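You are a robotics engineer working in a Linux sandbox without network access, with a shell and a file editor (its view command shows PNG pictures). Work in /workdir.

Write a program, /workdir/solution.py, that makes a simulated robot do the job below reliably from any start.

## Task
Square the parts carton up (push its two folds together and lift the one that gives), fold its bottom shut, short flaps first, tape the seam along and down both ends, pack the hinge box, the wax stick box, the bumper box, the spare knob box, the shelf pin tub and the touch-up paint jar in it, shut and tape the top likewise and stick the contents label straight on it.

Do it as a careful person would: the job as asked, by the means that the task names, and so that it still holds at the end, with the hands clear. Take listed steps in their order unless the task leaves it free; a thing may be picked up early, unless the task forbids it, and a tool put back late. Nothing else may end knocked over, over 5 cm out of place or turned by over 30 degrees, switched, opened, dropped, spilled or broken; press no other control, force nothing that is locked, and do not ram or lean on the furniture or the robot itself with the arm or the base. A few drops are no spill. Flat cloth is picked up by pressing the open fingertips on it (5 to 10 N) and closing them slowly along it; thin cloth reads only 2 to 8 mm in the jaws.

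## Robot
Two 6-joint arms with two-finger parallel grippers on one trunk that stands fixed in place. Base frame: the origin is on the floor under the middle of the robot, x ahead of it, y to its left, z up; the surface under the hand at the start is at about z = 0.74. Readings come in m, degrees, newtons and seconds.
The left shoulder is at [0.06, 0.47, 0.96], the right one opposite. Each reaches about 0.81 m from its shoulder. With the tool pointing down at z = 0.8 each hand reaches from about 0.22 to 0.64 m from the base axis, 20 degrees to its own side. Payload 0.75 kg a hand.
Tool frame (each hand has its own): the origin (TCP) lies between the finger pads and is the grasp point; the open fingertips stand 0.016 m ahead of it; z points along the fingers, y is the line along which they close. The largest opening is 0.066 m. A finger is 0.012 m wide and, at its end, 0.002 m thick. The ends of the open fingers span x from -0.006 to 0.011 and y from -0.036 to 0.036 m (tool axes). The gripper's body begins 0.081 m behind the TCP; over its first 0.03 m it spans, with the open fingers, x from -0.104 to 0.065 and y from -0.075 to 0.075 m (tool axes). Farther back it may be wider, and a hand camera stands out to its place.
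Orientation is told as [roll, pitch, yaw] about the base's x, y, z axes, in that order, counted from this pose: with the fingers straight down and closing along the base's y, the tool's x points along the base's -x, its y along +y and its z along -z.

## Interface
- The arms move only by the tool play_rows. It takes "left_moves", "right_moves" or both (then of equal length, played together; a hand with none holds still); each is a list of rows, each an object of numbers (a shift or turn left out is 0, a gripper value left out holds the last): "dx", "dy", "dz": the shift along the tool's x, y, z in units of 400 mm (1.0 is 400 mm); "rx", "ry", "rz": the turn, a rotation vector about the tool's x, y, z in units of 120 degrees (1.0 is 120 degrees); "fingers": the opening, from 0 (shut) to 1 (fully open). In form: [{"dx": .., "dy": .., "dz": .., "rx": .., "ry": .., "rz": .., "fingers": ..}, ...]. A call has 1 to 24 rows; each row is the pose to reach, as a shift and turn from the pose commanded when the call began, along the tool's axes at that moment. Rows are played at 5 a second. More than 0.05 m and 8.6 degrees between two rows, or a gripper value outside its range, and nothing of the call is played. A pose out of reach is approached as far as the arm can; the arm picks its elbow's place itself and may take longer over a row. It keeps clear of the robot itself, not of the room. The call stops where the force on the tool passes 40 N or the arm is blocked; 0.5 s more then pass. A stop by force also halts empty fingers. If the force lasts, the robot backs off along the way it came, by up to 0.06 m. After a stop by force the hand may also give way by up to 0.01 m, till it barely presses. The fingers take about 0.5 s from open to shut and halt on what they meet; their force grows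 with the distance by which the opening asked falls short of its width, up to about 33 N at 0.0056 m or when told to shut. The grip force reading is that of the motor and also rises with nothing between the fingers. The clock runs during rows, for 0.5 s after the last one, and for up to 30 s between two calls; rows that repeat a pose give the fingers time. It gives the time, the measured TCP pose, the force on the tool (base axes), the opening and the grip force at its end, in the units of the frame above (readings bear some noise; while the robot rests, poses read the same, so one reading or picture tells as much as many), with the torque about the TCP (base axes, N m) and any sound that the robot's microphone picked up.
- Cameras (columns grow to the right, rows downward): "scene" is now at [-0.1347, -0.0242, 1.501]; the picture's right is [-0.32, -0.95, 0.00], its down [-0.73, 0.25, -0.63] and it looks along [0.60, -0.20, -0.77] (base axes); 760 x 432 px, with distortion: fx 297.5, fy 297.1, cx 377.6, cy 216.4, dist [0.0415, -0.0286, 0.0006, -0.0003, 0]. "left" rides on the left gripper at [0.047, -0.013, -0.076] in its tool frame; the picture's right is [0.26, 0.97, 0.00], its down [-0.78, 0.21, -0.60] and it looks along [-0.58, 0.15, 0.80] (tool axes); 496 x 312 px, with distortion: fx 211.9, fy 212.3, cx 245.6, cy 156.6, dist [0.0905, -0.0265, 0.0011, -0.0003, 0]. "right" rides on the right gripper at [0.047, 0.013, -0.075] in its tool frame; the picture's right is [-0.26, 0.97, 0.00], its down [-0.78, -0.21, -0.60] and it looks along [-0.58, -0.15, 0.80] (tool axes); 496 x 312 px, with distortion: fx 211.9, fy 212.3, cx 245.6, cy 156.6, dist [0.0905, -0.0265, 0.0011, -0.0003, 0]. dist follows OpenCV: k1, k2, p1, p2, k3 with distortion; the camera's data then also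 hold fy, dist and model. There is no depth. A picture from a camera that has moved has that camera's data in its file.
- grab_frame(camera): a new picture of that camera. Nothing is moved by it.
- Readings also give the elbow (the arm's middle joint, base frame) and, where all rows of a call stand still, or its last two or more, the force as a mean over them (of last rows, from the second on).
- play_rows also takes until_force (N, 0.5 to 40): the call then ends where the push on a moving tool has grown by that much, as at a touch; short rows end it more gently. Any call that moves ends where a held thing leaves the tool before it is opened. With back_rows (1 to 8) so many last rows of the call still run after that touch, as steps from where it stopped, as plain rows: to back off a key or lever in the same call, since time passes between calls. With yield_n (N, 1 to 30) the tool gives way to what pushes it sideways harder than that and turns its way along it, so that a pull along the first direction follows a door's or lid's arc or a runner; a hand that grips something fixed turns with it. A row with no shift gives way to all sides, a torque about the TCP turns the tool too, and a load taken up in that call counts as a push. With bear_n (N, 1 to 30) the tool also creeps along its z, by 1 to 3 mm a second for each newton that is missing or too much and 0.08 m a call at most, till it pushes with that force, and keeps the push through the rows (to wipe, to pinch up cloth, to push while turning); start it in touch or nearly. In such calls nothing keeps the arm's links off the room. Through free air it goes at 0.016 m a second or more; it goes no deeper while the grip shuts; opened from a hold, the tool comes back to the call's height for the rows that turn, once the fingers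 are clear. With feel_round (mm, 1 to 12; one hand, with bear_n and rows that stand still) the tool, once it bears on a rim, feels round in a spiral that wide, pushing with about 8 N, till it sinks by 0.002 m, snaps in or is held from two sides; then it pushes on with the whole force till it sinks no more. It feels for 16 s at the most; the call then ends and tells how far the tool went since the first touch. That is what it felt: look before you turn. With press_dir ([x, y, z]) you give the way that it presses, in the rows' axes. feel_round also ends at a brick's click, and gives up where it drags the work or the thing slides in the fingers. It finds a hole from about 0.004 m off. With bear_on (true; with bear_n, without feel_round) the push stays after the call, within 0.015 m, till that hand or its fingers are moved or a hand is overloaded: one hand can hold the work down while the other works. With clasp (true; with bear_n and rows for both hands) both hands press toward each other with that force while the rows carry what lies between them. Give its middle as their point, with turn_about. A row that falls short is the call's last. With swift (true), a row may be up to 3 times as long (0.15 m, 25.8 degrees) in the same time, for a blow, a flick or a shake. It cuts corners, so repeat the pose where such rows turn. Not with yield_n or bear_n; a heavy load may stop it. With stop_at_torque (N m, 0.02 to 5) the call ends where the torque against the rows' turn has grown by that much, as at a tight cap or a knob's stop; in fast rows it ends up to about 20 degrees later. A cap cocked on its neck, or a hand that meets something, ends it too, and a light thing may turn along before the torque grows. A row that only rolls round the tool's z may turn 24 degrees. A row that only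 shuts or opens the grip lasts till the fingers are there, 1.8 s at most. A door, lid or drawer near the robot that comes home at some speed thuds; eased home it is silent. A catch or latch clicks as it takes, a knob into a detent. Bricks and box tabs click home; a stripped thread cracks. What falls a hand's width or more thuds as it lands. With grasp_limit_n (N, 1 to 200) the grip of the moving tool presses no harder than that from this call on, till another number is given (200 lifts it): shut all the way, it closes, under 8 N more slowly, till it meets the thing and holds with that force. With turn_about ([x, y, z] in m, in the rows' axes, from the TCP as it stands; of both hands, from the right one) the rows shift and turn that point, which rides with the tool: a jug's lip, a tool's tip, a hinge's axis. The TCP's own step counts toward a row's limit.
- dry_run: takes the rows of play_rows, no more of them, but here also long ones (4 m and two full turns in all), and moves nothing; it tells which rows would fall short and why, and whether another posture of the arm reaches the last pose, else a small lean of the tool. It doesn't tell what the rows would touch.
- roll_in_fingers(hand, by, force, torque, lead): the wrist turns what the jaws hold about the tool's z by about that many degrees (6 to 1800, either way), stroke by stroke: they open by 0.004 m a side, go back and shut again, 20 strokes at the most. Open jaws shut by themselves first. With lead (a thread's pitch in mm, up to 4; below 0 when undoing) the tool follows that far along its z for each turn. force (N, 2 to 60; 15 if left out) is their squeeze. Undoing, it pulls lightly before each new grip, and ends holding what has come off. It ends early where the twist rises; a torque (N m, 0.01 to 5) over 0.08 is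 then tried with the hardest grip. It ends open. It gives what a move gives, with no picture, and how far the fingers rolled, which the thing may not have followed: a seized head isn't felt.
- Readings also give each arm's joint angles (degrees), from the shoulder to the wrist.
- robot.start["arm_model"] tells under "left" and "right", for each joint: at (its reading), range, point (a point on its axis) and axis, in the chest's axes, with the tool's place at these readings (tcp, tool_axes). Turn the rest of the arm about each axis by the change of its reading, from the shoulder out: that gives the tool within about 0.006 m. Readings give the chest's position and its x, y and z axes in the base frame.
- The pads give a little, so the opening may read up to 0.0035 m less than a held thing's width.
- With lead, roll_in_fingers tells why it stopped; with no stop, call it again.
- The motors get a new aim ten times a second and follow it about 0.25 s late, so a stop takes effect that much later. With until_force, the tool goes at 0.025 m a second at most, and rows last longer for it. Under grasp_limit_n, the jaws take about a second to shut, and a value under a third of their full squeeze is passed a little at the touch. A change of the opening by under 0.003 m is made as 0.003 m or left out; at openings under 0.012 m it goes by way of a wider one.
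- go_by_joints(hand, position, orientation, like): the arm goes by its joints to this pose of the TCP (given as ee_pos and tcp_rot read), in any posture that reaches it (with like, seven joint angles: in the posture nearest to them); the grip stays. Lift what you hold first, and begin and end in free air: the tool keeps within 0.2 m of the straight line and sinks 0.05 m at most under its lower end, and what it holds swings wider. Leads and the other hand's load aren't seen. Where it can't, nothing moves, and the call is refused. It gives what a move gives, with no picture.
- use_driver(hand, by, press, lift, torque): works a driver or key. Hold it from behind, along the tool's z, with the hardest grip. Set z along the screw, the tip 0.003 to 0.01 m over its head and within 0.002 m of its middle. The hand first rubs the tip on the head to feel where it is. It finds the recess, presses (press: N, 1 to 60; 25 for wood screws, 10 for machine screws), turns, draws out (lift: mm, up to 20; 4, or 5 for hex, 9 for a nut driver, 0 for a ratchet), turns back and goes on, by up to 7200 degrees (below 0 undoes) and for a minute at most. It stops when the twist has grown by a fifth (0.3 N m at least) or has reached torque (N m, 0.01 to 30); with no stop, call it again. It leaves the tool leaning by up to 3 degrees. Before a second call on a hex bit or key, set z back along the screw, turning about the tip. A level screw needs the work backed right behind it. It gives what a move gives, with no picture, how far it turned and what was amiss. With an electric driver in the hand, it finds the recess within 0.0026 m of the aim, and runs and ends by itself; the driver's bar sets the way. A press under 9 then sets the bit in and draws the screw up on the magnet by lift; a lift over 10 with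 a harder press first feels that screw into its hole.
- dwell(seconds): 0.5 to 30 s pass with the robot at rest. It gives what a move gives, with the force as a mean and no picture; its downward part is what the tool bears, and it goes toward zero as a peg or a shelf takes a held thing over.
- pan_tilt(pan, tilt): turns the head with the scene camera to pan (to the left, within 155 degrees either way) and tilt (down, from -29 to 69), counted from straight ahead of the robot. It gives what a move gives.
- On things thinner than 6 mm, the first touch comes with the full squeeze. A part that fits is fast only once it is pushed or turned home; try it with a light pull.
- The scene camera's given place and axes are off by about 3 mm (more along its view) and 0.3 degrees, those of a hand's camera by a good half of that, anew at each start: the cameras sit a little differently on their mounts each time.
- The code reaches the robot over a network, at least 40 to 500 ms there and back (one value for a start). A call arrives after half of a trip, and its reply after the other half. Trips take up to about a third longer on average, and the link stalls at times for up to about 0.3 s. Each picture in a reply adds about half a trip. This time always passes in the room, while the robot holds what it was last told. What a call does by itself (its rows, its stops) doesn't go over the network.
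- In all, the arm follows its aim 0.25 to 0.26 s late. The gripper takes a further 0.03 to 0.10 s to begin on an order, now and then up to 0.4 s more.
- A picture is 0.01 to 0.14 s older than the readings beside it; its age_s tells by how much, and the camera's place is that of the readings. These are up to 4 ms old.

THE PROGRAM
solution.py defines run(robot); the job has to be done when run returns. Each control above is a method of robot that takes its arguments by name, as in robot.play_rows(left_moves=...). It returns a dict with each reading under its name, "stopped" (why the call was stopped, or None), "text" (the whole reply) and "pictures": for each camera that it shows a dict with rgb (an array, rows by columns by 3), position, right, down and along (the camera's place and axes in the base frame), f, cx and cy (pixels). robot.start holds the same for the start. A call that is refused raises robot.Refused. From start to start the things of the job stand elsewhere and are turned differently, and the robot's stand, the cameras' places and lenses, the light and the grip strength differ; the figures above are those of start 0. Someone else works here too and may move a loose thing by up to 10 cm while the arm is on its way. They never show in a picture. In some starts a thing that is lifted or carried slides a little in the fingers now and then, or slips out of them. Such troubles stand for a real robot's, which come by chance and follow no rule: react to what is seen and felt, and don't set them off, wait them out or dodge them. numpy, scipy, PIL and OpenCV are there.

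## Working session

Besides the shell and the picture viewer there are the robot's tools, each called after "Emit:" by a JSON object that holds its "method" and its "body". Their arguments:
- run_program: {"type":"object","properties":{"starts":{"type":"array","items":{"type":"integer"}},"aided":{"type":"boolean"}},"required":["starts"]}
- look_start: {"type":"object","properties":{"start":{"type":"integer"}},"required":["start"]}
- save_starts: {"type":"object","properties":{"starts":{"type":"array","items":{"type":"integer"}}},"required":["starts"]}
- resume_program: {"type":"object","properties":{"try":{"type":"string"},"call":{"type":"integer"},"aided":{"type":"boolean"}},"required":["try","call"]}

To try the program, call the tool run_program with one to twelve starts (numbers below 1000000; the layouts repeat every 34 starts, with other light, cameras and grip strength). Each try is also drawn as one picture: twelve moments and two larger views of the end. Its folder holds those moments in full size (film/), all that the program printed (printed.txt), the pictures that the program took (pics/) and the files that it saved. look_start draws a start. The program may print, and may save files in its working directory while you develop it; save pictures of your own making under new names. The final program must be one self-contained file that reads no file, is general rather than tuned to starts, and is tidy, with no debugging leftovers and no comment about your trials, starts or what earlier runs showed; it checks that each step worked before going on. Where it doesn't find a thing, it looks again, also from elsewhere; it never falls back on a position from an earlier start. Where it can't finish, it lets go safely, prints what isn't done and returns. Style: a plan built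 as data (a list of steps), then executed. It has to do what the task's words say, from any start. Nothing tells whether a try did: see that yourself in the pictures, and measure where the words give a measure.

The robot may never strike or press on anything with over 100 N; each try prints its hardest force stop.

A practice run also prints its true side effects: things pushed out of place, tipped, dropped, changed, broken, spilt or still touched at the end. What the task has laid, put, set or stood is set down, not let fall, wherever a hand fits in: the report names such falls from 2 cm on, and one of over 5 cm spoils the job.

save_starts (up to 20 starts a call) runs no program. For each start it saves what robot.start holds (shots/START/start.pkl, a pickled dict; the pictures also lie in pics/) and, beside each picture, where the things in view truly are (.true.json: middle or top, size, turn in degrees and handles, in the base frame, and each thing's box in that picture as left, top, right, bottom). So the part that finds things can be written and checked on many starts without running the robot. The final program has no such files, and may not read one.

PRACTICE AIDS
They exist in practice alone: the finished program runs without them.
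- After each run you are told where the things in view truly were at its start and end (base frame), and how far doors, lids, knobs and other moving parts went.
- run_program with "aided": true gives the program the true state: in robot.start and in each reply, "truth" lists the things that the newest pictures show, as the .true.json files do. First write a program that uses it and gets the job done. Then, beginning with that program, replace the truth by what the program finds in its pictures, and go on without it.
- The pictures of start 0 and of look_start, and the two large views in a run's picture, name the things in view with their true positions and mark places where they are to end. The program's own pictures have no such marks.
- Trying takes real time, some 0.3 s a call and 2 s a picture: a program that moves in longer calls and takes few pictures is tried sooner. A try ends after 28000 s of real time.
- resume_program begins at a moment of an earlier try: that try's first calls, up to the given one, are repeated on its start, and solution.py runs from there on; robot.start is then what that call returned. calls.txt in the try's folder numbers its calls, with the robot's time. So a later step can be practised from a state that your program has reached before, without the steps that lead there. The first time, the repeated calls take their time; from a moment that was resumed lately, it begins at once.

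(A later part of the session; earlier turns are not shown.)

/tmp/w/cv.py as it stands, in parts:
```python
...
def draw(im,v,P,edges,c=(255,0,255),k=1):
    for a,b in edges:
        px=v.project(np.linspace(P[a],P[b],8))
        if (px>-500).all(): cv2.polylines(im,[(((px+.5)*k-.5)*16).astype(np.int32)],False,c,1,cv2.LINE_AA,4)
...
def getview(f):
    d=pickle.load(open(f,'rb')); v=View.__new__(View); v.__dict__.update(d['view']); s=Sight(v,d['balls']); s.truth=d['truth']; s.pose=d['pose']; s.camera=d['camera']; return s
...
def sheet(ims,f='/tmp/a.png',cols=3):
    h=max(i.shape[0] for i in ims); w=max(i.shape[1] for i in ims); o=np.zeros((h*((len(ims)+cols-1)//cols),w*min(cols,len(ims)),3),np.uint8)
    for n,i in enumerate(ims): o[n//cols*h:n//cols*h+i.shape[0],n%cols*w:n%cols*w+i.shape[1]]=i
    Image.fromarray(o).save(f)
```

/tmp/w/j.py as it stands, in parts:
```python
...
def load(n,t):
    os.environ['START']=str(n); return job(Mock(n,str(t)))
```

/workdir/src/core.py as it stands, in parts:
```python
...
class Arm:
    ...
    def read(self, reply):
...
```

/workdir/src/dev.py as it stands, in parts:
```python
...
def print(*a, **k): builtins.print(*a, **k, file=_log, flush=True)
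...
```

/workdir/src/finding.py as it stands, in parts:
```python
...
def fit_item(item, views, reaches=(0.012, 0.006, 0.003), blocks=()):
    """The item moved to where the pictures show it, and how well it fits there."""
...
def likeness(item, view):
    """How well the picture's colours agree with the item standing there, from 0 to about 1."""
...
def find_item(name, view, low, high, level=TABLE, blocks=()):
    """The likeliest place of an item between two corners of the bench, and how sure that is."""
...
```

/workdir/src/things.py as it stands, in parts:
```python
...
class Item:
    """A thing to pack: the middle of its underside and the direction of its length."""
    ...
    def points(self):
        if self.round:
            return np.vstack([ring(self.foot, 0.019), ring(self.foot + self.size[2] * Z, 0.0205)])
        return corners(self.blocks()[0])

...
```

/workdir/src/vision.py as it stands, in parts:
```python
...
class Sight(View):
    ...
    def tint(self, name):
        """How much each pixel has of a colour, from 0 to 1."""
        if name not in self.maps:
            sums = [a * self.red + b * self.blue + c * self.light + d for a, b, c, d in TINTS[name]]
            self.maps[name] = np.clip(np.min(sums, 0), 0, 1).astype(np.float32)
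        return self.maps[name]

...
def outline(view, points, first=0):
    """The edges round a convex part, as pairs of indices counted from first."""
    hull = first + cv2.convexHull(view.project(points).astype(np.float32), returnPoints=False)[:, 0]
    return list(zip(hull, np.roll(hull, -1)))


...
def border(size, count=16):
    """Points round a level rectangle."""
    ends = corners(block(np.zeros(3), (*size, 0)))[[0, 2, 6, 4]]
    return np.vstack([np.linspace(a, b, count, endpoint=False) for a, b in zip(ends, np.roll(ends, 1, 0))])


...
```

```bash
cd /workdir && cat src/vision.py src/finding.py
```

```text
# ---------------------------------------------------------------- fitting shapes to pictures

# A tint is the least of some sums of a pixel's redness, blueness and lightness, counted from those of the bench, and one.
TINTS = {"blue": [(0, 2.0, 0, -0.4)], "green": [(-1.7, 0, 0, 0), (-1.7, -1.7, 0, 0)], "yellow": [(0, -1.8, 0, 0), (-2.7, -1.8, 0, 0)],
         "orange": [(3.3, 0, 0, -0.1)], "red": [(1.1, 1.1, 0, -0.15), (2.0, 0, 0, -0.3)], "grey": [(0, 4.5, 0, 0), (0, -4.5, 0, 3.0)],
         "white": [(0, 4.5, 0, 0), (0, -4.5, 0, 3.0), (0, 0, 1.0, 0.7)], "wood": [(4, 0, 0, 1.3), (-4, 0, 0, 1.4), (0, 4, 0, 1.6), (0, -6, 0, 1.4)]}


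class Sight(View):
    """A view that knows its colours and where the arms stand in its way."""

    def __init__(self, view, balls):
        self.__dict__.update(view.__dict__)
        self.balls, self.maps = balls, {}
        logs = np.log(cv2.GaussianBlur(self.rgb.astype(np.float32), (0, 0), 0.6) + 8)
        red, blue, light = logs[..., 0] - logs[..., 1], logs[..., 2] - logs[..., 1], logs.mean(2)
        wood = (np.abs(red - 0.24) < 0.16) & (np.abs(blue + 0.42) < 0.18) & (light > 4.4)
        usual = (0.215, -0.39, 4.95)
        self.red, self.blue, self.light = (m - (np.median(m[wood]) if wood.mean() > 0.05 else u) for m, u in zip((red, blue, light), usual))

    def tint(self, name):
        """How much each pixel has of a colour, from 0 to 1."""
        if name not in self.maps:
            sums = [a * self.red + b * self.blue + c * self.light + d for a, b, c, d in TINTS[name]]
            self.maps[name] = np.clip(np.min(sums, 0), 0, 1).astype(np.float32)
        return self.maps[name]

    def sees(self, points, blocks=()):
        """Which points lie in the picture, with neither an arm nor one of the blocks before them."""
        rays = points - self.p
        far = np.linalg.norm(rays, axis=1)
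        rays = rays / far[:, None]
        centres, radii = self.balls[0] - self.p, self.balls[1] + 0.003
        along = rays @ centres.T
        hidden = ((centres ** 2).sum(1) - along ** 2 < radii ** 2) & (along > 0) & (along < far[:, None])
        seen = self.shows(self.project(points), 3) & ~hidden[:, np.linalg.norm(centres, axis=1) > radii + 0.004].any(1)
        for centre, R, half in blocks:
            ends = (np.stack([-half, half])[:, None] - (self.p - centre) @ R) / (rays @ R + 1e-12)
            enter, leave = ends.min(0).max(1), ends.max(0).min(1)
            seen &= ~((enter < leave) & (enter > 0) & (enter < far - 0.012))
        return seen


def corners(b):
    return b[0] + (np.array([(x, y, z) for x in (-1, 1) for y in (-1, 1) for z in (-1, 1)]) * b[2]) @ b[1].T


def ring(centre, radius, axes=np.eye(3)):
    return centre + radius * np.array([heading(a) for a in range(0, 360, 20)]) @ axes.T


def outline(view, points, first=0):
    """The edges round a convex part, as pairs of indices counted from first."""
    hull = first + cv2.convexHull(view.project(points).astype(np.float32), returnPoints=False)[:, 0]
    return list(zip(hull, np.roll(hull, -1)))


def edge_points(view, points, edges, blocks=(), spacing=4.0):
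    """Visible places along the edges: their weights on the points, their pixels and the edges' normals there."""
    pixels, rows, directions = view.project(points), [], []
    for a, b in edges:
        n = int(np.clip(np.linalg.norm(pixels[a] - pixels[b]) / spacing, 1, 24))
        weights = np.zeros((n, len(points)))
        weights[:, b] = (np.arange(n) + 0.5) / n
        weights[:, a] = 1 - weights[:, b]
        rows.append(weights)
        directions += [points[b] - points[a]] * n
    weights = np.vstack(rows)
    seen = view.sees(weights @ points, blocks)
    places = weights[seen] @ points
    at = view.project(places)
    along = view.project(places + 0.01 * np.array(directions)[seen]) - at
    return weights[seen], at, along[:, ::-1] * [1, -1] / (np.linalg.norm(along, axis=1)[:, None] + 1e-9)


def edge_strength(view, tint, at, normals, offsets):
    """How much like an edge the picture is at offsets (half a pixel apart) along the normals.

    For a tint that is its fall toward the outside, for "line" a dark line, for "any" a step or line in the brightness."""
    wide = np.r_[offsets[0] - np.arange(4, 0, -1) / 2, offsets, offsets[-1] + np.arange(1, 5) / 2]
    across = at[:, None] + wide[:, None] * normals[:, None]
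    image, along = view.tint(tint) if tint in TINTS else view.light, normals[:, None, ::-1] * [1, -1]
    profile = np.mean([view.sample(image, across + k * along) for k in ((-1, 0, 1) if tint in TINTS else (-2, -1, 0, 1, 2))], 0)
    step = profile[:, 2:-6] - profile[:, 6:-2]
    if tint in TINTS:
        return np.maximum(step, 0)
    line = (profile[:, :-8] + profile[:, 8:]) / 2 - profile[:, 4:-4]
    return 4 * np.tanh((np.hypot(step, line) if tint == "any" else 1.5 * np.maximum(line, 0)) / 0.6)


def fit_shape(shape, edges, x, spread, views, reaches, blocks=lambda x: ()):
    """Parameters near x for which the points shape(x) fit the pictures, and the share of their edges that is found there.

    edges(view, points) gives pairs of a tint and its edges; reaches are the ever shorter distances searched, in metres."""
    x, first = np.array(x, float), np.array(x, float)

    def misfit(x, found):
        points = shape(x)
        return np.concatenate([((view.project(weights @ points) - at) * normals).sum(1) for view, weights, at, normals in found] + [np.zeros(0)])

    for reach in reaches:
        points, found, looked = shape(x), [], 0
        for view in views:
            span = np.ceil(2 * max(1.5, reach * view.f[0] / np.linalg.norm(points.mean(0) - view.p))) / 2
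            offsets = np.arange(-span, span + 0.1, 0.5)
            for tint, pairs in edges(view, points):
                weights, at, normals = edge_points(view, points, pairs, blocks(x))
                looked += len(at)
                if len(at):
                    strength = edge_strength(view, tint, at, normals, offsets)
                    best = (strength * np.exp(-0.7 * (offsets / span) ** 2)).argmax(1)
                    near = strength ** 4 * (np.abs(offsets - offsets[best, None]) < 1.6)
                    good = strength[np.arange(len(at)), best] > 0.17
                    shift = (near @ offsets) / (near.sum(1) + 1e-12)
                    found.append((view, weights[good], (at + shift[:, None] * normals)[good], normals[good]))
        for _ in range(4):
            off = misfit(x, found)
            slopes = np.column_stack([(misfit(x + 0.02 * step, found) - off) / 0.02 for step in np.diag(spread)])
            weighted = slopes.T / (1 + (off / max(0.7, span / 4)) ** 2)
            x -= spread * np.linalg.solve(weighted @ slopes + np.eye(len(x)), weighted @ off + (x - first) / spread)
    return x, float((np.abs(misfit(x, found)) < 1.3).sum() / max(looked, 12))


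def in_and_around(view, points):
    """Pixels within the outline of the points, and in a band round it."""
    hull = cv2.convexHull(view.project(points).astype(np.float32))[:, 0]
    middle, rim = hull.mean(0), np.vstack([hull + k * (np.roll(hull, 1, 0) - hull) for k in (0, 0.33, 0.67)])
    return (middle + np.array(k)[:, None, None] * (rim - middle) for k in ((0.3, 0.55, 0.7, 0.82), (1.3, 1.5)))


def match(top, xs, ys, plus, minus, yaws):
    """Place, yaw and score at which a top view is highest at the points plus and lowest at the points minus."""
    step, best = xs[1] - xs[0], []
    points = np.vstack([plus, minus])
    weights = np.r_[np.full(len(plus), 1 / len(plus)), np.full(len(minus), -1 / len(minus))]
    half = int(np.linalg.norm(points[:, :2], axis=1).max() / step) + 2
    for yaw in yaws:
        template = np.zeros((2 * half + 1,) * 2, np.float32)
        np.add.at(template, tuple(np.round((points @ rot(Z, yaw).T)[:, :2] / step).astype(int).T + half), weights)
        score = cv2.filter2D(top, -1, template, borderType=cv2.BORDER_CONSTANT)
        i, j = np.unravel_index(score.argmax(), score.shape)
        best.append((float(score[i, j]), xs[i], ys[j], yaw))
    return vec(*max(best)[1:]), max(best)[0]


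def grid(low, high, step):
    return np.arange(low[0], high[0], step), np.arange(low[1], high[1], step)


def border(size, count=16):
    """Points round a level rectangle."""
    ends = corners(block(np.zeros(3), (*size, 0)))[[0, 2, 6, 4]]
    return np.vstack([np.linspace(a, b, count, endpoint=False) for a, b in zip(ends, np.roll(ends, 1, 0))])


def peaks(image, count, apart):
    """Indices of the highest places of an image."""
    rows, columns = np.nonzero((image == ndimage.maximum_filter(image, apart)) & (image > 0.08))
    return sorted(zip(rows, columns), key=lambda at: -image[at])[:count]


# ---------------------------------------------------------------- finding the things

def fit_item(item, views, reaches=(0.012, 0.006, 0.003), blocks=()):
    """The item moved to where the pictures show it, and how well it fits there."""
    def moved(x):
        return Item(item.name, vec(x[0], x[1], item.foot[2]), x[2], item.size)

    x, share = fit_shape(lambda x: moved(x).points(), lambda view, points: [(item.tint, outline(view, points))],
                         [*item.foot[:2], item.yaw], vec(0.02, 0.02, 0.01 if item.round else 30), views, reaches, lambda x: blocks)
    return moved(x), share


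def likeness(item, view):
    """How well the picture's colours agree with the item standing there, from 0 to about 1."""
    inner, outer = in_and_around(view, item.points())
    own, around = (view.sample(view.tint(item.tint), pixels) for pixels in (inner, outer))
    if item.round:
        pale = np.clip(0.5 + 5 * (view.sample(view.light, inner)[2:].mean() + 0.25), 0, 1)
        return (own.mean() - around.mean()) * (pale if item.name == TUB else 1 - pale)
    filled = np.maximum(own, view.sample(view.tint("grey"), inner)).mean()
    return min(1.0, own.mean() / 0.3) * filled - around.mean()


def find_item(name, view, low, high, level=TABLE, blocks=()):
    """The likeliest place of an item between two corners of the bench, and how sure that is."""
    sample = Item(name, np.zeros(3), 0)
    xs, ys = grid(low, high, 0.004)
    top = view.top_view(view.tint(sample.tint), xs, ys, level + sample.size[2] / 2)
    blobs = cv2.GaussianBlur(top, (0, 0), 3.5) - 0.8 * cv2.GaussianBlur(top, (0, 0), 9)
    options = [(0.0, sample)]
    for i, j in peaks(blobs, 8, 11):
        item = Item(name, vec(xs[i], ys[j], level), 0)
        if not view.sees(item.points(), blocks).any():
            continue
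        for step, turns in ((0.013, range(0, 180, 22)), (0.007, range(0, 180, 22)), (0.004, (-11, 0, 11))):
            item = max((Item(name, item.foot + vec(dx, dy, 0), item.yaw + turn) for turn in ([0] if item.round else turns)
                        for dx in (-step, 0, step) for dy in (-step, 0, step)), key=lambda guess: likeness(guess, view))
        for turn in (0, 90) if name == KNOB else (0,):
            fitted, share = fit_item(Item(name, item.foot, item.yaw + turn), [view], blocks=blocks)
            options.append((share * likeness(fitted, view), fitted))
    return max(options, key=lambda option: option[0])[::-1]


def level_shape(points):
    """The function that places points by x, y and yaw."""
    return lambda x: vec(x[0], x[1], 0) + points @ about_z(np.radians(x[2])).T


LEVEL_SPREAD = vec(0.02, 0.02, 10)


def find_label(view, low, high, level=LABEL_LEVEL, yaw=0.0):
    xs, ys = grid(low, high, 0.003)
    x, score = match(view.top_view(view.tint("white"), xs, ys, level), xs, ys, border(LABEL - 0.01), border(LABEL + 0.016),
                     yaw + np.arange(-44, 45, 4))
    return Feeder(x, x[2]), score


def fit_label(feeder, views, level=LABEL_LEVEL):
    sheet = level_shape(border(LABEL, 1) + level * Z)
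    x, share = fit_shape(sheet, lambda view, points: [("white", outline(view, points))], [*feeder.middle[:2], feeder.yaw],
                         LEVEL_SPREAD, views, (0.008, 0.004, 0.002))
    return Feeder(x, x[2]), share


def find_gun(view, low, high):
    xs, ys = grid(low, high, 0.003)
    plus = np.vstack([ring(HUB, 0.025), border((0.11, 0.006), 5) + 0.005 * X])
    minus = np.vstack([ring(HUB, 0.048), border((0.15, 0.075), 5)])
    x, score = match(view.top_view(view.tint("red"), xs, ys, GUN_LEVEL + 0.02), xs, ys, plus, minus, range(-60, 61, 4))
    return Gun(x, x[2]), score


def gun_edges(view, points):
    return [("red", outline(view, points[:18]) + outline(view, points[18:], 18))]


def fit_gun(gun, views):
    x, share = fit_shape(level_shape(GUN_RED + GUN_LEVEL * Z), gun_edges, [*gun.handle[:2], gun.yaw], LEVEL_SPREAD, views,
                         (0.012, 0.006, 0.003))
    return Gun(x, x[2]), share


def fit_grip(points, edges, grip, pose, views, reaches):
    """A grip as the pictures show it: the thing may have slid and pivoted between the fingers of a hand at this pose."""
    def changed(x):
        return grip[0] + vec(x[0], 0, x[1]), rot(Y, x[2]) @ grip[1]

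    def shape(x):
        p, axes = changed(x)
        return pose[0] + (points - p) @ axes @ pose[1].T

    fits = []
    for pivot in (0, -12, 12, -26, 26):
        fits.append(fit_shape(shape, edges, [0, 0, pivot], vec(0.01, 0.01, 15), views, reaches))
        if fits[-1][1] > 0.8:
            break
    x, share = max(fits, key=lambda fit: fit[1])
    return changed(x), share


def pivot_between(a, b):
    return float(np.linalg.norm(turn_of(a[1] @ b[1].T)))


def find_flat(view, low, high):
    xs, ys = grid(low, high, 0.002)
    light = view.top_view(view.light, xs, ys, TABLE + 0.011)
    dark = np.clip((cv2.GaussianBlur(light, (0, 0), 4) - light) / 0.1, -0.3, 1) * view.top_view(view.tint("wood"), xs, ys, TABLE + 0.011)
    lines = np.vstack([np.linspace(a, b, 30) for a, b in FLAT_LINES.reshape(-1, 2, 3)])
    beside = np.vstack([lines + 0.011 * heading(a) for a in (45, 135, 225, 315)])
    x, score = match(cv2.GaussianBlur(dark, (0, 0), 1), xs, ys, lines, beside, np.arange(-135, -44, 1.5))
    return Flat(x, x[2]), score


def fit_flat(flat, views):
    pairs = [(k, k + 1) for k in range(0, len(FLAT_LINES), 2)]
    x, share = fit_shape(level_shape(FLAT_LINES), lambda view, points: [("line", pairs)], [*flat.middle[:2], flat.yaw],
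                         LEVEL_SPREAD, views, (0.008, 0.004, 0.002))
    return Flat(x, x[2]), share


def fit_carton(carton, views, reaches=(0.016, 0.008, 0.004)):
    def moved(x):
        return Carton(x, x[2], carton.stance, x[3:5], x[5])

    spread = vec(0.02, 0.02, 10, 6, 10, 1 if carton.stance == UPRIGHT else 10)
    x, share = fit_shape(lambda x: moved(x).points(), lambda view, points: [("any", carton.edges())],
                         [*carton.centre[:2], carton.yaw, *carton.flaps, carton.shear], spread, views, reaches, lambda x: moved(x).blocks())
    return moved(x), share


def find_carton(carton, view):
    """The carton at the place near its last one where the picture has most of its edges."""
    slopes = np.dstack([cv2.Sobel(cv2.GaussianBlur(view.light, (0, 0), 1.5), -1, *way) for way in ((1, 0), (0, 1))])
    xs, ys = grid((-0.13, -0.13), (0.135, 0.135), 0.006)
    shifts, guesses = np.array([vec(x, y, 0) for x in xs for y in ys]), []
    for turn in range(-24, 25, 4):
        guess = Carton(carton.centre, carton.yaw + turn, carton.stance, carton.flaps, carton.shear)
        weights, _, normals = edge_points(view, guess.points(), guess.edges(), guess.blocks(), 7)
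        if len(weights):
            across = (view.sample(slopes, view.project(shifts[:, None] + weights @ guess.points())) * normals).sum(2)
            score = np.tanh(np.abs(across) / 0.35).mean(1).reshape(len(xs), len(ys))
            guesses += [(score[i, j], xs[i], ys[j], guess.yaw) for i, j in peaks(score, 3, 5)]
    fits = [fit_carton(Carton(carton.centre + vec(x, y, 0), yaw, carton.stance, carton.flaps, carton.shear), [view], (0.01, 0.006, 0.004))
            for _, x, y, yaw in sorted(guesses)[-6:]]
    return max(fits + [(carton, 0.0)], key=lambda fit: fit[1])


class Clutter:
    """A map of the bench that tells how far each place is from anything that lies there."""

    def __init__(self, views, mark):
        self.xs, self.ys = grid((0.15, -0.35), (0.75, 0.85), 0.003)
        x, y = np.meshgrid(self.xs, self.ys, indexing="ij")
        points, bare = np.stack([x, y, np.full_like(x, TABLE + 0.003)], -1), np.zeros(x.shape, bool)
        taken = x < mark[0] - 0.19
        for view in views:
            seen = view.sees(points.reshape(-1, 3)).reshape(x.shape)
            odd = np.max([view.tint(name) for name in ("blue", "green", "yellow", "red", "grey")] + [view.tint("orange") - 0.25], 0)
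            odd = view.sample(odd, view.project(points)) > 0.3
            odd &= y > mark[1] + 0.25
            taken, bare = taken | seen & odd, bare | seen & ~odd
        self.free = ndimage.distance_transform_edt(bare & ~taken) * 0.003

    def room(self, points):
        at = (np.asarray(points)[:, :2] - [self.xs[0], self.ys[0]]) / 0.003
        return float(ndimage.map_coordinates(self.free, at.T, order=1).min())
```

```bash
cd /workdir && cat src/dev.py src/dev2.py src/calib.py; cat solution.py; cat mock.py; cat /tmp/w/j.py; cat /tmp/w/t5.py
```

```text
import builtins, pickle, os, json, glob, time
np.set_printoptions(precision=4, suppress=True, linewidth=170)
_log = open('log.txt', 'w')
def print(*a, **k): builtins.print(*a, **k, file=_log, flush=True)
TRUTH = {}
_call = Rig.call
def _dev_call(self, name, **kw):
    self.n = getattr(self, 'n', 0) + 1
    try: r = _call(self, name, **kw)
    except self.robot.Refused as e:
        print('   >> REFUSED', self.n, name, str(e)[:200], np.round(kw.get('like', [])), np.degrees(self.arm[kw.get('hand', 'left')].angles).round()); raise
    self.fresh = {t['name'].replace('parts carton ', ''): t for t in r.get('truth', []) or []}
    TRUTH.update(self.fresh)
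    if 'left_ee_pos' in r:
        odd = [l for l in r["text"].split("\n") if not l.startswith(("time_s", "left_", "right_", "chest", "head", "left joints", "right joints", "truth", "stops so far"))]
        if odd: print("   >>", self.n, [o[:150] for o in odd])
    return r
Rig.call = _dev_call
def carton(g, tag=''):
    T = g.fresh; s = f'#{g.n} {tag} '
    if 'parts carton' in T: t = T['parts carton']; s += f"C{t['centre']} y{t['yaw']:.0f} t{t['tilt']} "
    for n, t in sorted(T.items(), key=lambda a: a[0].split()[1:]):
        if 'now' in t and (abs(t['now']) > 2.5 or 'wall' in n) and not (n == 'back wall' and 'left wall' in T): s += ''.join(w[0] for w in n.split()[:2]) + f"={t['now']:.0f} "
    print(s)
def show(g, h, tag=''):
    a = g.arm[h]
    print(f"#{g.n} {tag} {h[0]} p{a.pose[0].round(3)} e{((a.pose[0] - a.target[0]) * 1000).round(0)} dq{np.degrees(a.q - a.goal).round(1)} F{a.force.round(0)} o{a.opening}")
def start_id(robot):
    return int(os.getcwd().split('start')[-1].split('_')[0]) if 'start' in os.getcwd() else int(os.environ.get('START', 0))
def flat_frame():
    """A = middle of left fold on the table, u = along walls to the right fold, a = toward the top flaps"""
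    f = TRUTH['front bottom flap']; u = -unit(f['axis']); a = unit(np.cross(Z, u))
    m = np.array(f['pivot']) + 0.051 * a; m[2] = TABLE
    return m - 0.12 * u, u, a
def watch(g, n=8, dt=0.5):
    for k in range(n): g.call('dwell', seconds=dt); carton(g, f"t={g.reply['time_s']:.1f}")
def keepview(g, cam, name):
    v = g.look(cam); pickle.dump(v.__dict__, open(f'view_{name}.pkl', 'wb')); return v
def box_truth(g, say=True):
    """centre, u (left->right wall), a (bottom->top), m (front->back wall) from whatever is in view"""
    T = g.fresh; th = np.radians(next((T[n]['now'] if n != 'back wall' else 180 - T[n]['now'] for n in ('left wall', 'right wall', 'back wall') if n in T), 90))
    e = 0.1725 * vec(np.cos(th), 0, np.sin(th)); P, Q = [], []
    mid = {'front': -e / 2, 'back': e / 2, 'left': vec(-0.1225, 0, 0), 'right': vec(0.1225, 0, 0)}
    for n, t in T.items():
        w = n.split()
        if n == 'parts carton': P.append(mid['front']); Q.append(t['centre'])
        elif w[-1] == 'wall': P.append(mid[w[0]]); Q.append(t['centre'])
        elif w[-1] == 'flap': P.append(mid[w[0]] + vec(0, (0.051 if w[0] in ('front', 'back') else 0.047) * (1 if w[1] == 'top' else -1), 0)); Q.append(t['pivot'])
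    if len(P) < 3 and say: return
    P, Q = np.array(P), np.array(Q); r, res = Rotation.align_vectors(Q - Q.mean(0), P - P.mean(0)); R = r.as_matrix()
    c = Q.mean(0) - R @ P.mean(0)
    if say: print(f'   box c{c.round(3)} u{R[:,0].round(2)} a{R[:,1].round(2)} th{np.degrees(th):.0f} n{len(P)} res{res*1000:.1f}')
    return c, R[:, 0], R[:, 1], R[:, 2], np.degrees(th)
_follow = Rig.follow
def _dev_follow(self, paths, *a, **k):
    n = len(next(iter(paths.values()))); gap = 1
    for i in range(n):
        B = [self.balls(h, paths[h][i] if h in paths else None) for h in HANDS]; gap = min(gap, gap_between(*B))
        B = [self.balls(h, paths[h][i] if h in paths else None, as_read=True) for h in HANDS]
        gap = min(gap, gap_between(*B) + .008, *[gap_to(b, stacked(ROBOT_BLOCKS[:1])) + .004 for b in B])
    m = min(joint_margin(q) for p in paths.values() for q in p)
    if gap < 0.012 or m < 4:
        s = f'   !! call {self.n + 1} gap {gap * 1000:.0f} margin {m:.0f}'; print(s)
        if self.reply['time_s'] < 0: builtins.print(s)
    return _follow(self, paths, *a, **k)
Rig.follow = _dev_follow
def true_grip(g, grip):
    """tool pose in the gun frame, from truth"""
    t = g.fresh.get('red tape gun')
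    if not t: return grip
    p, T = g.pose(R); G = T @ grip[1].T; d = G.T @ (np.array(t['centre']) - t['handles'][0])
    G = G @ rot(Y, -np.degrees(np.arctan2(d[2], d[0])))
    o = (np.array(t['handles'][0]) + t['centre'] - G @ vec(.0934, .017, 0)) / 2
    new = G.T @ (p - o), G.T @ T; new[0][1] = 0
    print('   true  ', new[0].round(4), turn_of(new[1] @ GUN_GRIP[1].T).round(1)); return new
def gun_true(g, K, grip):
    """roller (along, across, up) in the carton frame and lean, from truth"""
    t = g.fresh.get('red tape gun')
    if not t: return 'no truth'
    p, T = g.pose(R); G = T @ grip[1].T; d = unit(np.array(t['centre']) - t['handles'][0]); d0 = G @ unit(vec(.0934, .017, 0))
    G = Rotation.align_vectors([d], [d0])[0].as_matrix() @ G
    r = np.array(t['centre']) + G @ (ROLLER - [.0934, .017, 0]) - K.at(0, 0)
    return f"r({r @ K.along * 1000:.0f},{r @ K.across * 1000:.0f},{r[2] * 1000:.0f}) lean {np.degrees(np.arctan2(G[:, 0] @ K.along, -G[2, 0])):.0f} e{((p - g.target(R)[0]) @ np.column_stack([K.along, K.across, Z]) * 1000).round(0)} F{(g.arm[R].force @ np.column_stack([K.along, K.across, Z])).round(0)} o{g.arm[R].opening}"
def top_picture(g, K, name='top.png'):
    v = g.look('scene'); xs = np.arange(-.16, .16, .0005); cs = np.arange(-.1, .1, .0005)
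    P = K.at(0, 0) + xs[None, :, None] * K.along + cs[::-1, None, None] * K.across + .002 * Z
    im = v.sample(v.rgb, v.project(P)).copy(); cv2.imwrite(name, im[..., ::-1])
_picture = Rig.picture
def _dev_picture(self, camera):
    v = _picture(self, camera)
    if self.reply['time_s'] >= 0:
        os.makedirs('views', exist_ok=True)
        B = [arm_balls(h, a.q, a.opening) for h, a in self.arm.items()]
        pickle.dump(dict(view=v.__dict__, balls=[np.concatenate(p) for p in zip(*B)], truth=dict(self.fresh), pose={h: a.pose for h, a in self.arm.items()}, camera=camera), open(f'views/{self.n:04d}{camera[0]}.pkl', 'wb'))
    return v
Rig.picture = _dev_picture
def check(g, name, thing, *scores):
    T = g.fresh; e = ''
    if isinstance(thing, Item) and name in T: t = T[name]; e = f"{((thing.foot - t['centre'])[:2] * 1000).round()} {0 if thing.round else wrap(thing.yaw - t['yaw'], 180):.0f}" + (f" TILT {t['tilt']}" if t['tilt'] > 5 else '')
    elif name == 'label' and 'contents label' in T: t = T['contents label']; e = f"{((thing.middle - t['centre'])[:2] * 1000).round()} {thing.yaw - t['yaw'] - 90:.0f}"
    elif name == 'tape gun' and 'red tape gun' in T: t = T['red tape gun']; e = f"{((thing.handle - t['handles'][0])[:2] * 1000).round()} {thing.yaw - t['yaw']:.0f}"
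    elif name == 'flat carton':
        e = f'at {thing.middle[:2].round(3)} {thing.yaw:.1f}'
        if 'left wall' in T: e += f" err {((thing.at(-.12) - T['left wall']['centre'])[:2] * 1000).round()}"
    elif name == 'carton':
        e = f'at {thing.centre[:2].round(3)} {thing.yaw:.1f} sh {thing.shear:.0f} fl {np.round(thing.flaps)}'
        try:
            c, u, a, m, th = box_truth(g, False); sh = (90 - th) * np.sign(np.cross(thing.up, u) @ m)
            e += f" err {((thing.centre - c) * 1000).round()} {thing.yaw - azimuth(u):.1f} sh {thing.shear - sh:.1f} true" + ''.join(f" {T[n]['now']:.0f}" for n in sorted(T, key=lambda n: (n.split()[0] in ('front', 'back'), n)) if n.endswith(('top' if thing.stance == UPRIGHT else 'bottom') + ' flap'))
        except Exception: pass
    print(f'#{g.n} see {name} {e}', np.round(scores, 2))
SKIP = ('robot', 'arm', 'reply', 'rng', 'fresh')
def keep(g, tag=''):
    if g.reply['time_s'] < 0: return
    st = dict(job={k: v for k, v in g.__dict__.items() if k not in SKIP}, arms={h: {k: v for k, v in a.__dict__.items() if k in ('sent', 'goal', 'trim', 'load', 'push', 'point', 'offset')} for h, a in g.arm.items()},
              reply={k: v for k, v in g.reply.items() if k != 'pictures'}, truth=dict(TRUTH))
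    dump(st, f"/workdir/cache/k{start_id(None)}_{g.reply['time_s']:.1f}.pkl"); print('KEEP', tag, 'time', g.reply['time_s'], 'n', g.n)
    open('/workdir/cache/index.txt', 'a').write(f"{os.path.basename(os.getcwd())} start {start_id(None)} time {g.reply['time_s']:.1f} n {g.n} {tag}\n")
class _P(pickle.Pickler):
    def reducer_override(s, o):
        if type(o).__name__ in ('Item', 'Feeder', 'Gun', 'Flat', 'Carton', 'Clutter', 'Tube') and not isinstance(o, type): return dict, ({'__class': type(o).__name__, **o.__dict__},)
        return NotImplemented
def dump(o, f): _P(open(f, 'wb')).dump(o)
def revive(o):
    if isinstance(o, dict):
        d = {k: revive(v) for k, v in o.items()}
        if '__class' in d: c = globals()[d.pop('__class')]; x = c.__new__(c); x.__dict__.update(d); return x
        return d
    return [revive(v) for v in o] if isinstance(o, list) else o
def job(robot):
    g = Job(robot); g.n = 0; g.fresh = {t['name'].replace('parts carton ', ''): t for t in robot.start.get('truth', [])}; TRUTH.update(g.fresh)
    t = getattr(robot, '__dict__', {}).get('kept_time', robot.start['time_s'])
    if t > 0:
        fs = sorted((round(abs(float(f.split('_')[-1][:-4]) - t) * 2), -os.path.getmtime(f), f) for f in glob.glob(f"/workdir/cache/k{start_id(None)}_*.pkl"))
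        assert fs and fs[0][0] <= 1, ('no kept state', t)
        st = revive(pickle.load(open(fs[0][2], 'rb'))); g.__dict__.update(st['job']); TRUTH.update({**st['truth'], **g.fresh}); MOUNT.update(g.fit['mount'])
        for h, a in g.arm.items(): a.__dict__.update(st['arms'][h])
    if robot.start['time_s'] < 0:
        globals().update(find_flat=lambda *a: (g.flat, 1), fit_flat=lambda f, v: (f, 1), fit_carton=lambda c, *a, **k: (c, 1), find_gun=lambda *a: (g.gun, 1), fit_gun=lambda f, v: (f, 1),
                         find_label=lambda *a: (g.feeder, 1), fit_label=lambda f, v: (f, 1), find_item=lambda n, *a, **k: (g.items[n], 1), show=lambda *a: 0, box_truth=lambda *a: 0, fit_grip=lambda p, e, grip, *a: (grip, 1), carton=lambda *a: 0)
        _grip = Rig.grip
        def fake(self, hand, opening, rows=4, **o):
            _grip(self, hand, opening, rows); w = opening * .066 if opening else (min([(np.linalg.norm(i.foot - self.pose(hand)[0]), i.size[1]) for i in self.items.values()] + [(.07, .022 if hand == R else .001)])[1]); self.robot.r[hand + '_opening'] = self.arm[hand].opening = w; return w
        Rig.grip = fake
    return g
def hush(g):
    g.call('pan_tilt', pan=150, tilt=-29); g.call('grab_frame', camera='scene'); g.head = None
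def step(g, f, *a, tries=3):
    for k in range(tries):
        try: print(f'== {f.__name__} {a} t={g.reply["time_s"]:.0f}'); return f(*a)
        except Trouble as e:
            print('TROUBLE', repr(e))
            if k == tries - 1: raise
            g.rest(); g.note_items(g.scene(10), [n for n in g.items if n not in g.packed])
def label_true(g, K):
    t = g.fresh.get('contents label')
    if not t: print(g.n, 'label unseen'); return
    c = np.array(t['centre']) - K.at(0, 0)
    print(f"#{g.n} label u{c@K.along*1000:.0f} a{c@K.across*1000:.0f} z{c[2]*1000:.0f} yaw{wrap(t['yaw']+90-K.yaw):.0f} tilt{t['tilt']}", ((np.array(t['foot_top_z']) - K.at(0, 0)[2]) * 1000).round())
def in_carton(g, name):
    t = g.fresh.get(name); K = g.carton
    if not t: print('   unseen', name); return
    c = np.array(t['centre']) - K.at(0, 0); b = BERTHS[name]
    print(f"   IN {name} du{(c@K.along-b.last)*1000:.0f} da{(c@K.across-b.across)*1000:.0f} yaw{wrap(t['yaw']-K.yaw,180):.0f} tilt{t['tilt']}", ((np.array(t['foot_top_z']) - TABLE) * 1000).round())
def true_item_grip(g, item, grip):
    t = g.fresh.get(item.name)
    if not t: return
    p, T = g.pose(L); G = T @ grip[1].T
    print('   true   ', ((G.T @ (p - t['centre']) + item.size[2] / 2 * Z - grip[0]) * 1000).round(), 'tilt', t['tilt'], 'planned', np.degrees(np.arccos(G[2, 2])).round())


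REST = {"left": (vec(0.30, 0.46, 1.05), DOWN), "right": (vec(0.26, -0.66, 1.10), DOWN)}
CALIBRATION_POSES = {
    "left": [((0.51, 0.0, 0.95), (-40, 50, 80)), ((0.28, -0.09, 0.95), (-50, 60, 90)), ((0.32, 0.09, 0.95), (-180, 70, -90)),
             ((0.29, -0.12, 0.95), (-10, 20, 110)), ((0.36, -0.05, 0.98), (-130, 20, -110)),
             ((0.33, -0.03, 0.97), (-80, 40, -110)), ((0.28, -0.11, 0.96), (-100, 70, -110))],
    "right": [((0.27, -0.59, 0.96), (130, 70, 40)), ((0.49, -0.56, 0.96), (90, 40, 30)), ((0.28, -0.26, 0.96), (170, 80, 110)),
              ((0.29, -0.57, 1.03), (60, 40, 110)), ((0.29, -0.44, 1.0), (-50, 40, -100)),
              ((0.51, -0.16, 0.96), (-20, 90, 60)), ((0.46, -0.28, 0.97), (110, 40, -120))]}
for _f in ('core','world','cam','calib','vision','carton','things','finding','ways','skills','dev','dev2'): exec(compile(open(f'/workdir/src/{_f}.py').read(),_f,'exec'))
def run(robot):
    g=job(robot)
    try:
        step(g,g.tape,tries=1); keep(g,'taped'); top_picture(g,g.carton)
        step(g,g.bring_to_packing_place,TURN_OVER,tries=1); keep(g,'turned')
        for name in BERTHS: step(g,g.pack,name)
        keep(g,'packed')
        step(g,g.bring_to_closing_place,UPRIGHT,BRING,tries=1); keep(g,'brought')
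        step(g,g.fold,'short',tries=1); step(g,g.fold,'long',tries=1); keep(g,'top folded')
        step(g,g.tape,tries=1); keep(g,'top taped'); top_picture(g,g.carton,'top2.png')
        step(g,g.stick_label,tries=1); keep(g,'labelled')
    finally: hush(g)
"""kinematic dry check of solution.py: python3 mock.py [start [kept time]]"""
import sys,pickle,json,os,runpy,copy,glob
exec(open('/workdir/src/core.py').read())
class Mock:
    class Refused(Exception): pass
    def __init__(s,n,t=None):
        s.start=pickle.load(open(f'/workdir/shots/{n%34%20}/start.pkl','rb')); s.pics=s.start['pictures']
        s.start['truth']=[]; s.kept_time=float(t or 0); st=None
        if t: st=pickle.load(open(f'/workdir/cache/k{n}_{t}.pkl','rb')); s.start.update(st['reply']); s.start['truth']=[]
        s.start['time_s']=-1.0
        s.r=dict(s.start); s.r['text']='time_s'; s.r['stopped']=None; A={h:Arm(h,s.r) for h in HANDS}; s.P={h:st['arms'][h]['sent'] if st else A[h].reading for h in A}; s.Q={h:A[h].angles for h in A}; s.n=0
    def put(s,h):
        q=np.degrees(s.Q[h])*JOINT_SIGN[h]
        s.r[h+'_ee_pos']=s.P[h][0];s.r[h+'_tcp_rot']=Rotation.from_matrix(s.P[h][1]@DOWN.T).as_euler('xyz',degrees=True);s.r[h+'_joint angles']=np.insert(q,2,0)
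    def play_rows(s,**k):
        s.n+=1
        for h in HANDS:
            p0,R0=s.P[h]
            for row in k.get(h+'_moves',[]):
                p=p0+R0@vec(*[row.get(a,0) for a in('dx','dy','dz')])*.4;R=R0@turned(vec(*[row.get(a,0) for a in('rx','ry','rz')])*120)
                q=ik(h,p,R,s.Q[h])
                if (q<JOINT_RANGE[:,0]).any() or (q>JOINT_RANGE[:,1]).any() or np.abs(q-s.Q[h]).max()>0.6: print('MOCK: bad row call',s.n,h,p,np.degrees(q).round())
                s.P[h]=p,R;s.Q[h]=q
            s.put(h)
        return dict(s.r)
    def go_by_joints(s,hand,position,orientation,like):
        s.n+=1; s.Q[hand]=np.radians(np.delete(like,2))*JOINT_SIGN[hand]; s.P[hand]=vec(*position),Rotation.from_euler('xyz',orientation,degrees=True).as_matrix()@DOWN; s.put(hand); return dict(s.r)
    def __getattr__(s,n):
        def f(**k): s.n+=1; return dict(s.r)
        return f
os.makedirs('/tmp/mock',exist_ok=True);os.chdir('/tmp/mock');n=int(sys.argv[1]) if len(sys.argv)>1 else 0;os.environ['START']=str(n)
runpy.run_path('/workdir/solution.py')['run'](Mock(n,sys.argv[2] if len(sys.argv)>2 else None));print('mock ok');os.system('grep -v see log.txt|tail -${T:-25}|cut -c1-170')
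"""offline job from a kept state: exec, then g=load(start,time)"""
import os,sys
src=open('/workdir/mock.py').read().split("os.makedirs('/tmp/mock'")[0]; exec(src)
os.makedirs('/tmp/mock',exist_ok=True);os.chdir('/tmp/mock')
exec(open('/workdir/hdr.py').read()); import builtins; dprint=print; print=builtins.print
def load(n,t):
    os.environ['START']=str(n); return job(Mock(n,str(t)))
exec(open('/tmp/w/j.py').read())
g=load(5,553.0)
for h,a in g.arm.items(): a.offset=np.zeros(6)
MOUNT.update(NOMINAL)
g.held[R]=GUN_HELD
def gap(K,lp,way,op):
    try:
        B=arm_balls(L,ik(L,*lp[:2]),op); m=joint_margin(ik(L,*lp[:2]))
        return min(gap_between(B,arm_balls(R,q,.022,GUN_HELD)) for q in postures_for(R,way)[0][1][::2])*1000,m
    except OutOfReach: return -99,0
for stance in (UPRIGHT,ON_FLAPS):
 for x,y,yaw in ((.37,-.14,-74),(.358,-.143,-64),(.378,-.125,-66),(.378,-.125,-58),(.35,-.16,-66),(.34,-.15,-56)):
    K=Carton(vec(x,y,0),yaw,stance); P=tape_ways(K,GUN_GRIP); s=f"{stance[-6:]} {x} {y} {yaw} first {gap(K,hold_way(K)[-1],sum(P[:3],[]),.066)[0]:.0f}"
    for az,dn in ((-45,27),(-45,35),(-55,27),(-55,35),(-35,27),(-45,15)):
        lp=tip(K.at(-.068,.06,.004),aim(K.yaw+az,dn,-90)); s+=' | %.0f m%.0f'%gap(K,lp,P[2][-1:]+sum(P[3:],[]),0)
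    print(s)
print(BERTHS[BUMPERS]); it=Item(BUMPERS,vec(0,0,0),0)
for t in (0,15,28,36,42,50):
    p,A=it.grip(t); print(t,[(p+A@vec(x,0,.016))[2].round(4) for x in (-.006,.011)])
```

```bash
cd /workdir && cat /tmp/w/cv.py; cat lr.sh sh.sh ed.sh; D=$(./lr.sh); echo $D; ls $D; grep -n "bumper" $D/log.txt | head; cat cache/index.txt | tail -22
```

```text
exec(open('/tmp/w/j.py').read())
from PIL import Image
def draw(im,v,P,edges,c=(255,0,255),k=1):
    for a,b in edges:
        px=v.project(np.linspace(P[a],P[b],8))
        if (px>-500).all(): cv2.polylines(im,[(((px+.5)*k-.5)*16).astype(np.int32)],False,c,1,cv2.LINE_AA,4)
class G: pass
def getview(f):
    d=pickle.load(open(f,'rb')); v=View.__new__(View); v.__dict__.update(d['view']); s=Sight(v,d['balls']); s.truth=d['truth']; s.pose=d['pose']; s.camera=d['camera']; return s
def truecarton(v):
    g=G(); g.fresh=T=v.truth; c,u,a,m,th=box_truth(g,False)
    stance=LYING if abs(a[2])<.5 else ON_FLAPS if c[2]>.84 else UPRIGHT; end='top' if stance==UPRIGHT else 'bottom'
    fl=[np.mean([T[n]['now'] for n in (f'{s} {end} flap' for s in ss) if n in T] or [84]) for ss in (('left','right'),('front','back'))]
    K=Carton(c,azimuth(u),stance,fl); return Carton(c,azimuth(u),stance,fl,(90-th)*np.sign(np.cross(K.up,u)@m))
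def crop(v,P,k=4,pad=15):
    px=v.project(P); lo=np.maximum(px.min(0)-pad,0).astype(int); hi=(px.max(0)+pad).astype(int)
    return cv2.resize(v.rgb,None,fx=k,fy=k,interpolation=cv2.INTER_CUBIC),(slice(lo[1]*k,hi[1]*k),slice(lo[0]*k,hi[0]*k))
def dots(im,v,K,k,c):
    w,at,n=edge_points(v,K.points(),K.edges(),K.blocks())
    for p in at: cv2.circle(im,tuple((((p+.5)*k-.5)*16).astype(int).tolist()),16,c,-1,cv2.LINE_AA,4)
def sheet(ims,f='/tmp/a.png',cols=3):
    h=max(i.shape[0] for i in ims); w=max(i.shape[1] for i in ims); o=np.zeros((h*((len(ims)+cols-1)//cols),w*min(cols,len(ims)),3),np.uint8)
    for n,i in enumerate(ims): o[n//cols*h:n//cols*h+i.shape[0],n%cols*w:n%cols*w+i.shape[1]]=i
    Image.fromarray(o).save(f)
#!/bin/bash
# print last run dir
ls -d /workdir/runs/*/ | sort | tail -${1:-1} | head -1
#!/bin/bash
# sh.sh N cols scale : log + montage of last N pics
cd /workdir; d=$(./lr.sh); cut -c1-${W:-200} $d/log.txt; [ -n "$1" ] && python3 mont.py /tmp/a.png ${2:-3} ${3:-0.7} $(ls $d/pics/*.png | tail -$1)
#!/bin/bash
cd /workdir; (echo "exec(open('/workdir/tools.py').read().split('class Plot')[0].split('for _f')[0]); exec('def sub'+open('/workdir/tools.py').read().split('def sub')[1].split('#END')[0])"; cat) | python3 -
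/workdir/runs/083_start5/
calls.txt
film
film.png
log.txt
pics
printed.txt
solution.py
top.png
top2.png
views
99:== pack ('bumper box',) t=953
101:#467 see bumper box [-11.  11.] -90 [0.35]
102:#471 see bumper box [ 1. -5.] -0 [0.56]
103:#474 see bumper box [ 2. -3.] -0 [0.91]
114:#496 see bumper box [-1. -2.] -1 [0.]
115:   IN bumper box du-1 da2 yaw1 tilt0 [ 7. 27.]
075_start5 start 5 time 143.3 n 73 surveyed
075_start5 start 5 time 410.9 n 211 parked
076_start5 start 5 time 450.9 n 227 slid
076_start5 start 5 time 500.7 n 247 squared
077_start5 start 5 time 515.2 n 260 squared
078_start5 start 5 time 509.1 n 255 squared
078_start5 start 5 time 548.9 n 275 standing
079_start5 start 5 time 553.0 n 277 standing
079_start5 start 5 time 640.9 n 315 folded
083_start5 start 5 time 779.2 n 378 wall
083_start5 start 5 time 832.0 n 402 taped
083_start5 start 5 time 903.9 n 436 turned
083_start5 start 5 time 1220.0 n 613 packed
083_start5 start 5 time 1260.2 n 632 brought
083_start5 start 5 time 1342.7 n 669 top folded
083_start5 start 5 time 1481.5 n 734 wall
083_start5 start 5 time 1538.8 n 760 top taped
083_start5 start 5 time 1689.1 n 827 labelled
```

```bash
cd /workdir && cat > /tmp/w/t6.py <<'E'
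exec(open('/tmp/w/cv.py').read())
g=load(5,903.9)
C=g.clutter
im=np.clip(C.free/0.06*255,0,255).astype(np.uint8); im=cv2.cvtColor(im,cv2.COLOR_GRAY2RGB); im[C.free==0]=(120,0,0)
K=g.carton
for p in [K.at(*at[:2]) for share in (1, 0.6) for at in border(share * vec(LENGTH + 0.01, WIDTH + 0.01))]:
    im[int((p[0]-C.xs[0])/.003),int((p[1]-C.ys[0])/.003)]=(0,255,0)
im=cv2.resize(im[::-1,::-1],None,fx=2,fy=2,interpolation=cv2.INTER_NEAREST)
vs=sorted(glob.glob('/workdir/runs/083_start5/views/04[0-1]*s.pkl')); print(vs)
ims=[im]+[getview(f).rgb for f in vs[:3]]
sheet(ims,cols=2)
E
python3 /tmp/w/t6.py
```

```text
['/workdir/runs/083_start5/views/0402s.pkl', '/workdir/runs/083_start5/views/0403s.pkl', '/workdir/runs/083_start5/views/0410s.pkl', '/workdir/runs/083_start5/views/0413s.pkl', '/workdir/runs/083_start5/views/0416s.pkl', '/workdir/runs/083_start5/views/0417s.pkl']
```

View /tmp/a.png

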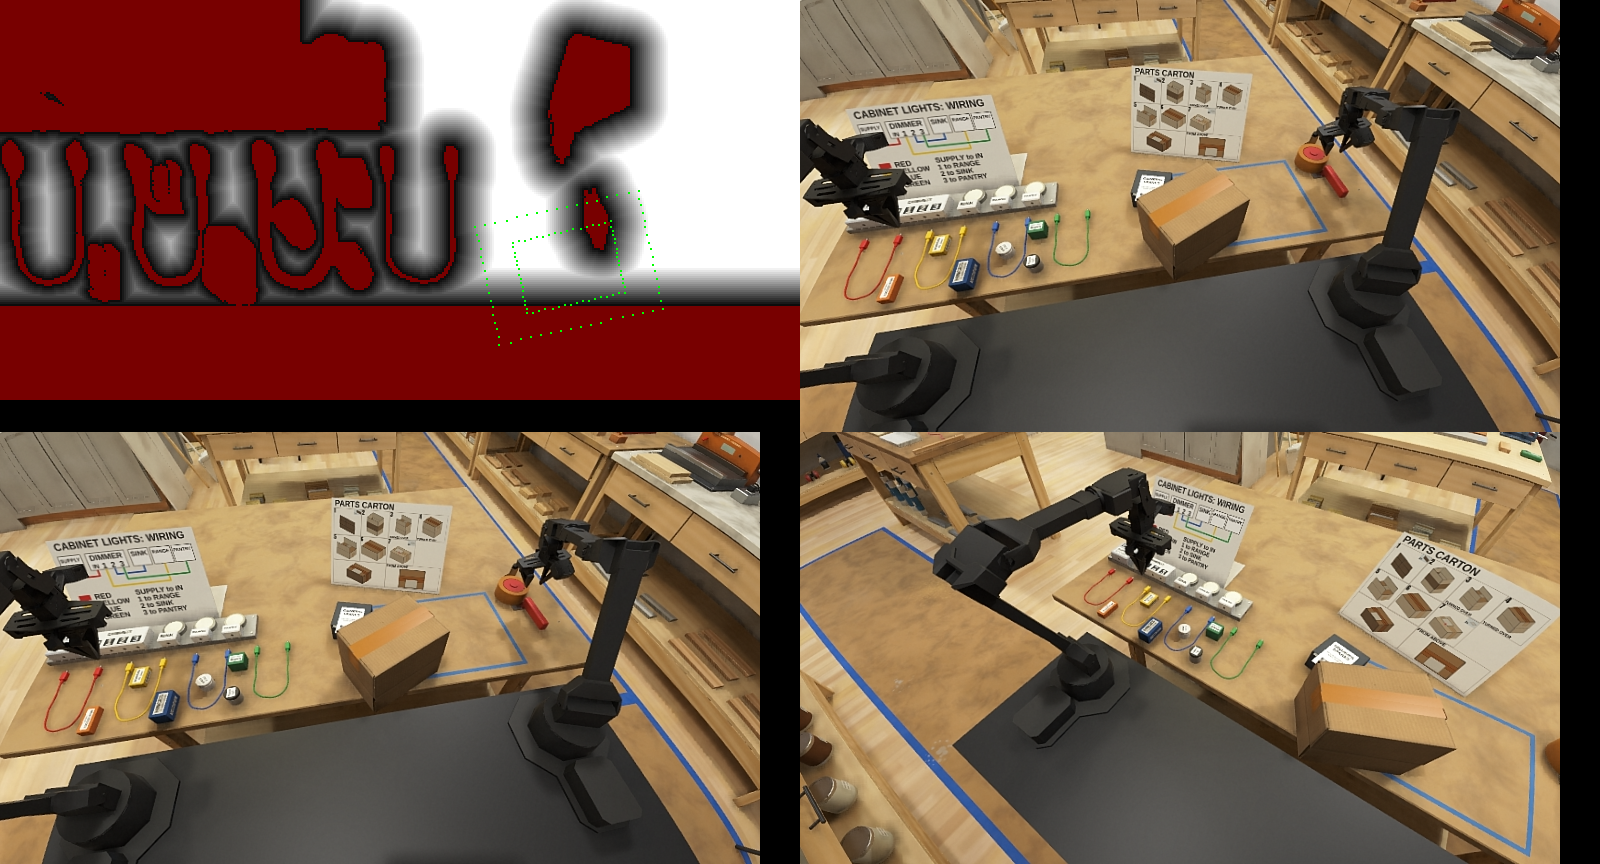

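```bash
cd /workdir && cat > /tmp/w/t7.py <<'E'
exec(open('/tmp/w/cv.py').read())
g=load(5,903.9)
it=g.items[BUMPERS]; print(it.foot,it.yaw)
ims=[]
for n in (467,471,474):
    v=getview(f'/workdir/runs/083_start5/views/{n:04d}l.pkl'); t=v.truth.get(BUMPERS); print(t['centre'],t['yaw'])
    T=Item(BUMPERS,(*t['centre'][:2],TABLE),t['yaw']); f,sh=fit_item(it,[v]); print(n,'true like',likeness(T,v),'from known',(f.foot-T.foot)*1000,f.yaw-T.yaw,sh,likeness(f,v))
    f2,s2=find_item(BUMPERS,v,it.foot-.13,it.foot+.13); print('   find',(f2.foot-T.foot)*1000,f2.yaw-T.yaw,s2)
    im=v.rgb.copy(); draw(im,v,T.points(),outline(v,T.points())); draw(im,v,f2.points(),outline(v,f2.points()),(0,255,255)); ims.append(im)
    ims.append(cv2.cvtColor((v.tint('yellow')*255).astype(np.uint8),cv2.COLOR_GRAY2RGB))
sheet(ims,cols=2)
E
python3 /tmp/w/t7.py
```

```text
[0.4812 0.6119 0.74  ] 257.80653353329933
[0.46, 0.597, 0.75] 0.0
467 true like 0.72998774 from known [25.0899 16.4212  0.    ] 240.98147504561328 0.18181818181818182 0.7033339
   find [21.2171 14.8966  0.    ] 257.80653353329933 1
[0.46, 0.597, 0.75] 0.0
471 true like 0.7039027 from known [12.7405  8.3848  0.    ] 266.04645115336876 0.2545454545454545 0.45232505
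   find [21.2171 14.8966  0.    ] 257.80653353329933 1
[0.46, 0.597, 0.75] 0.0
474 true like 0.889018 from known [12.6846  7.5056  0.    ] 269.08418284690435 0.43636363636363634 0.5996489
   find [21.2171 14.8966  0.    ] 257.80653353329933 1
```

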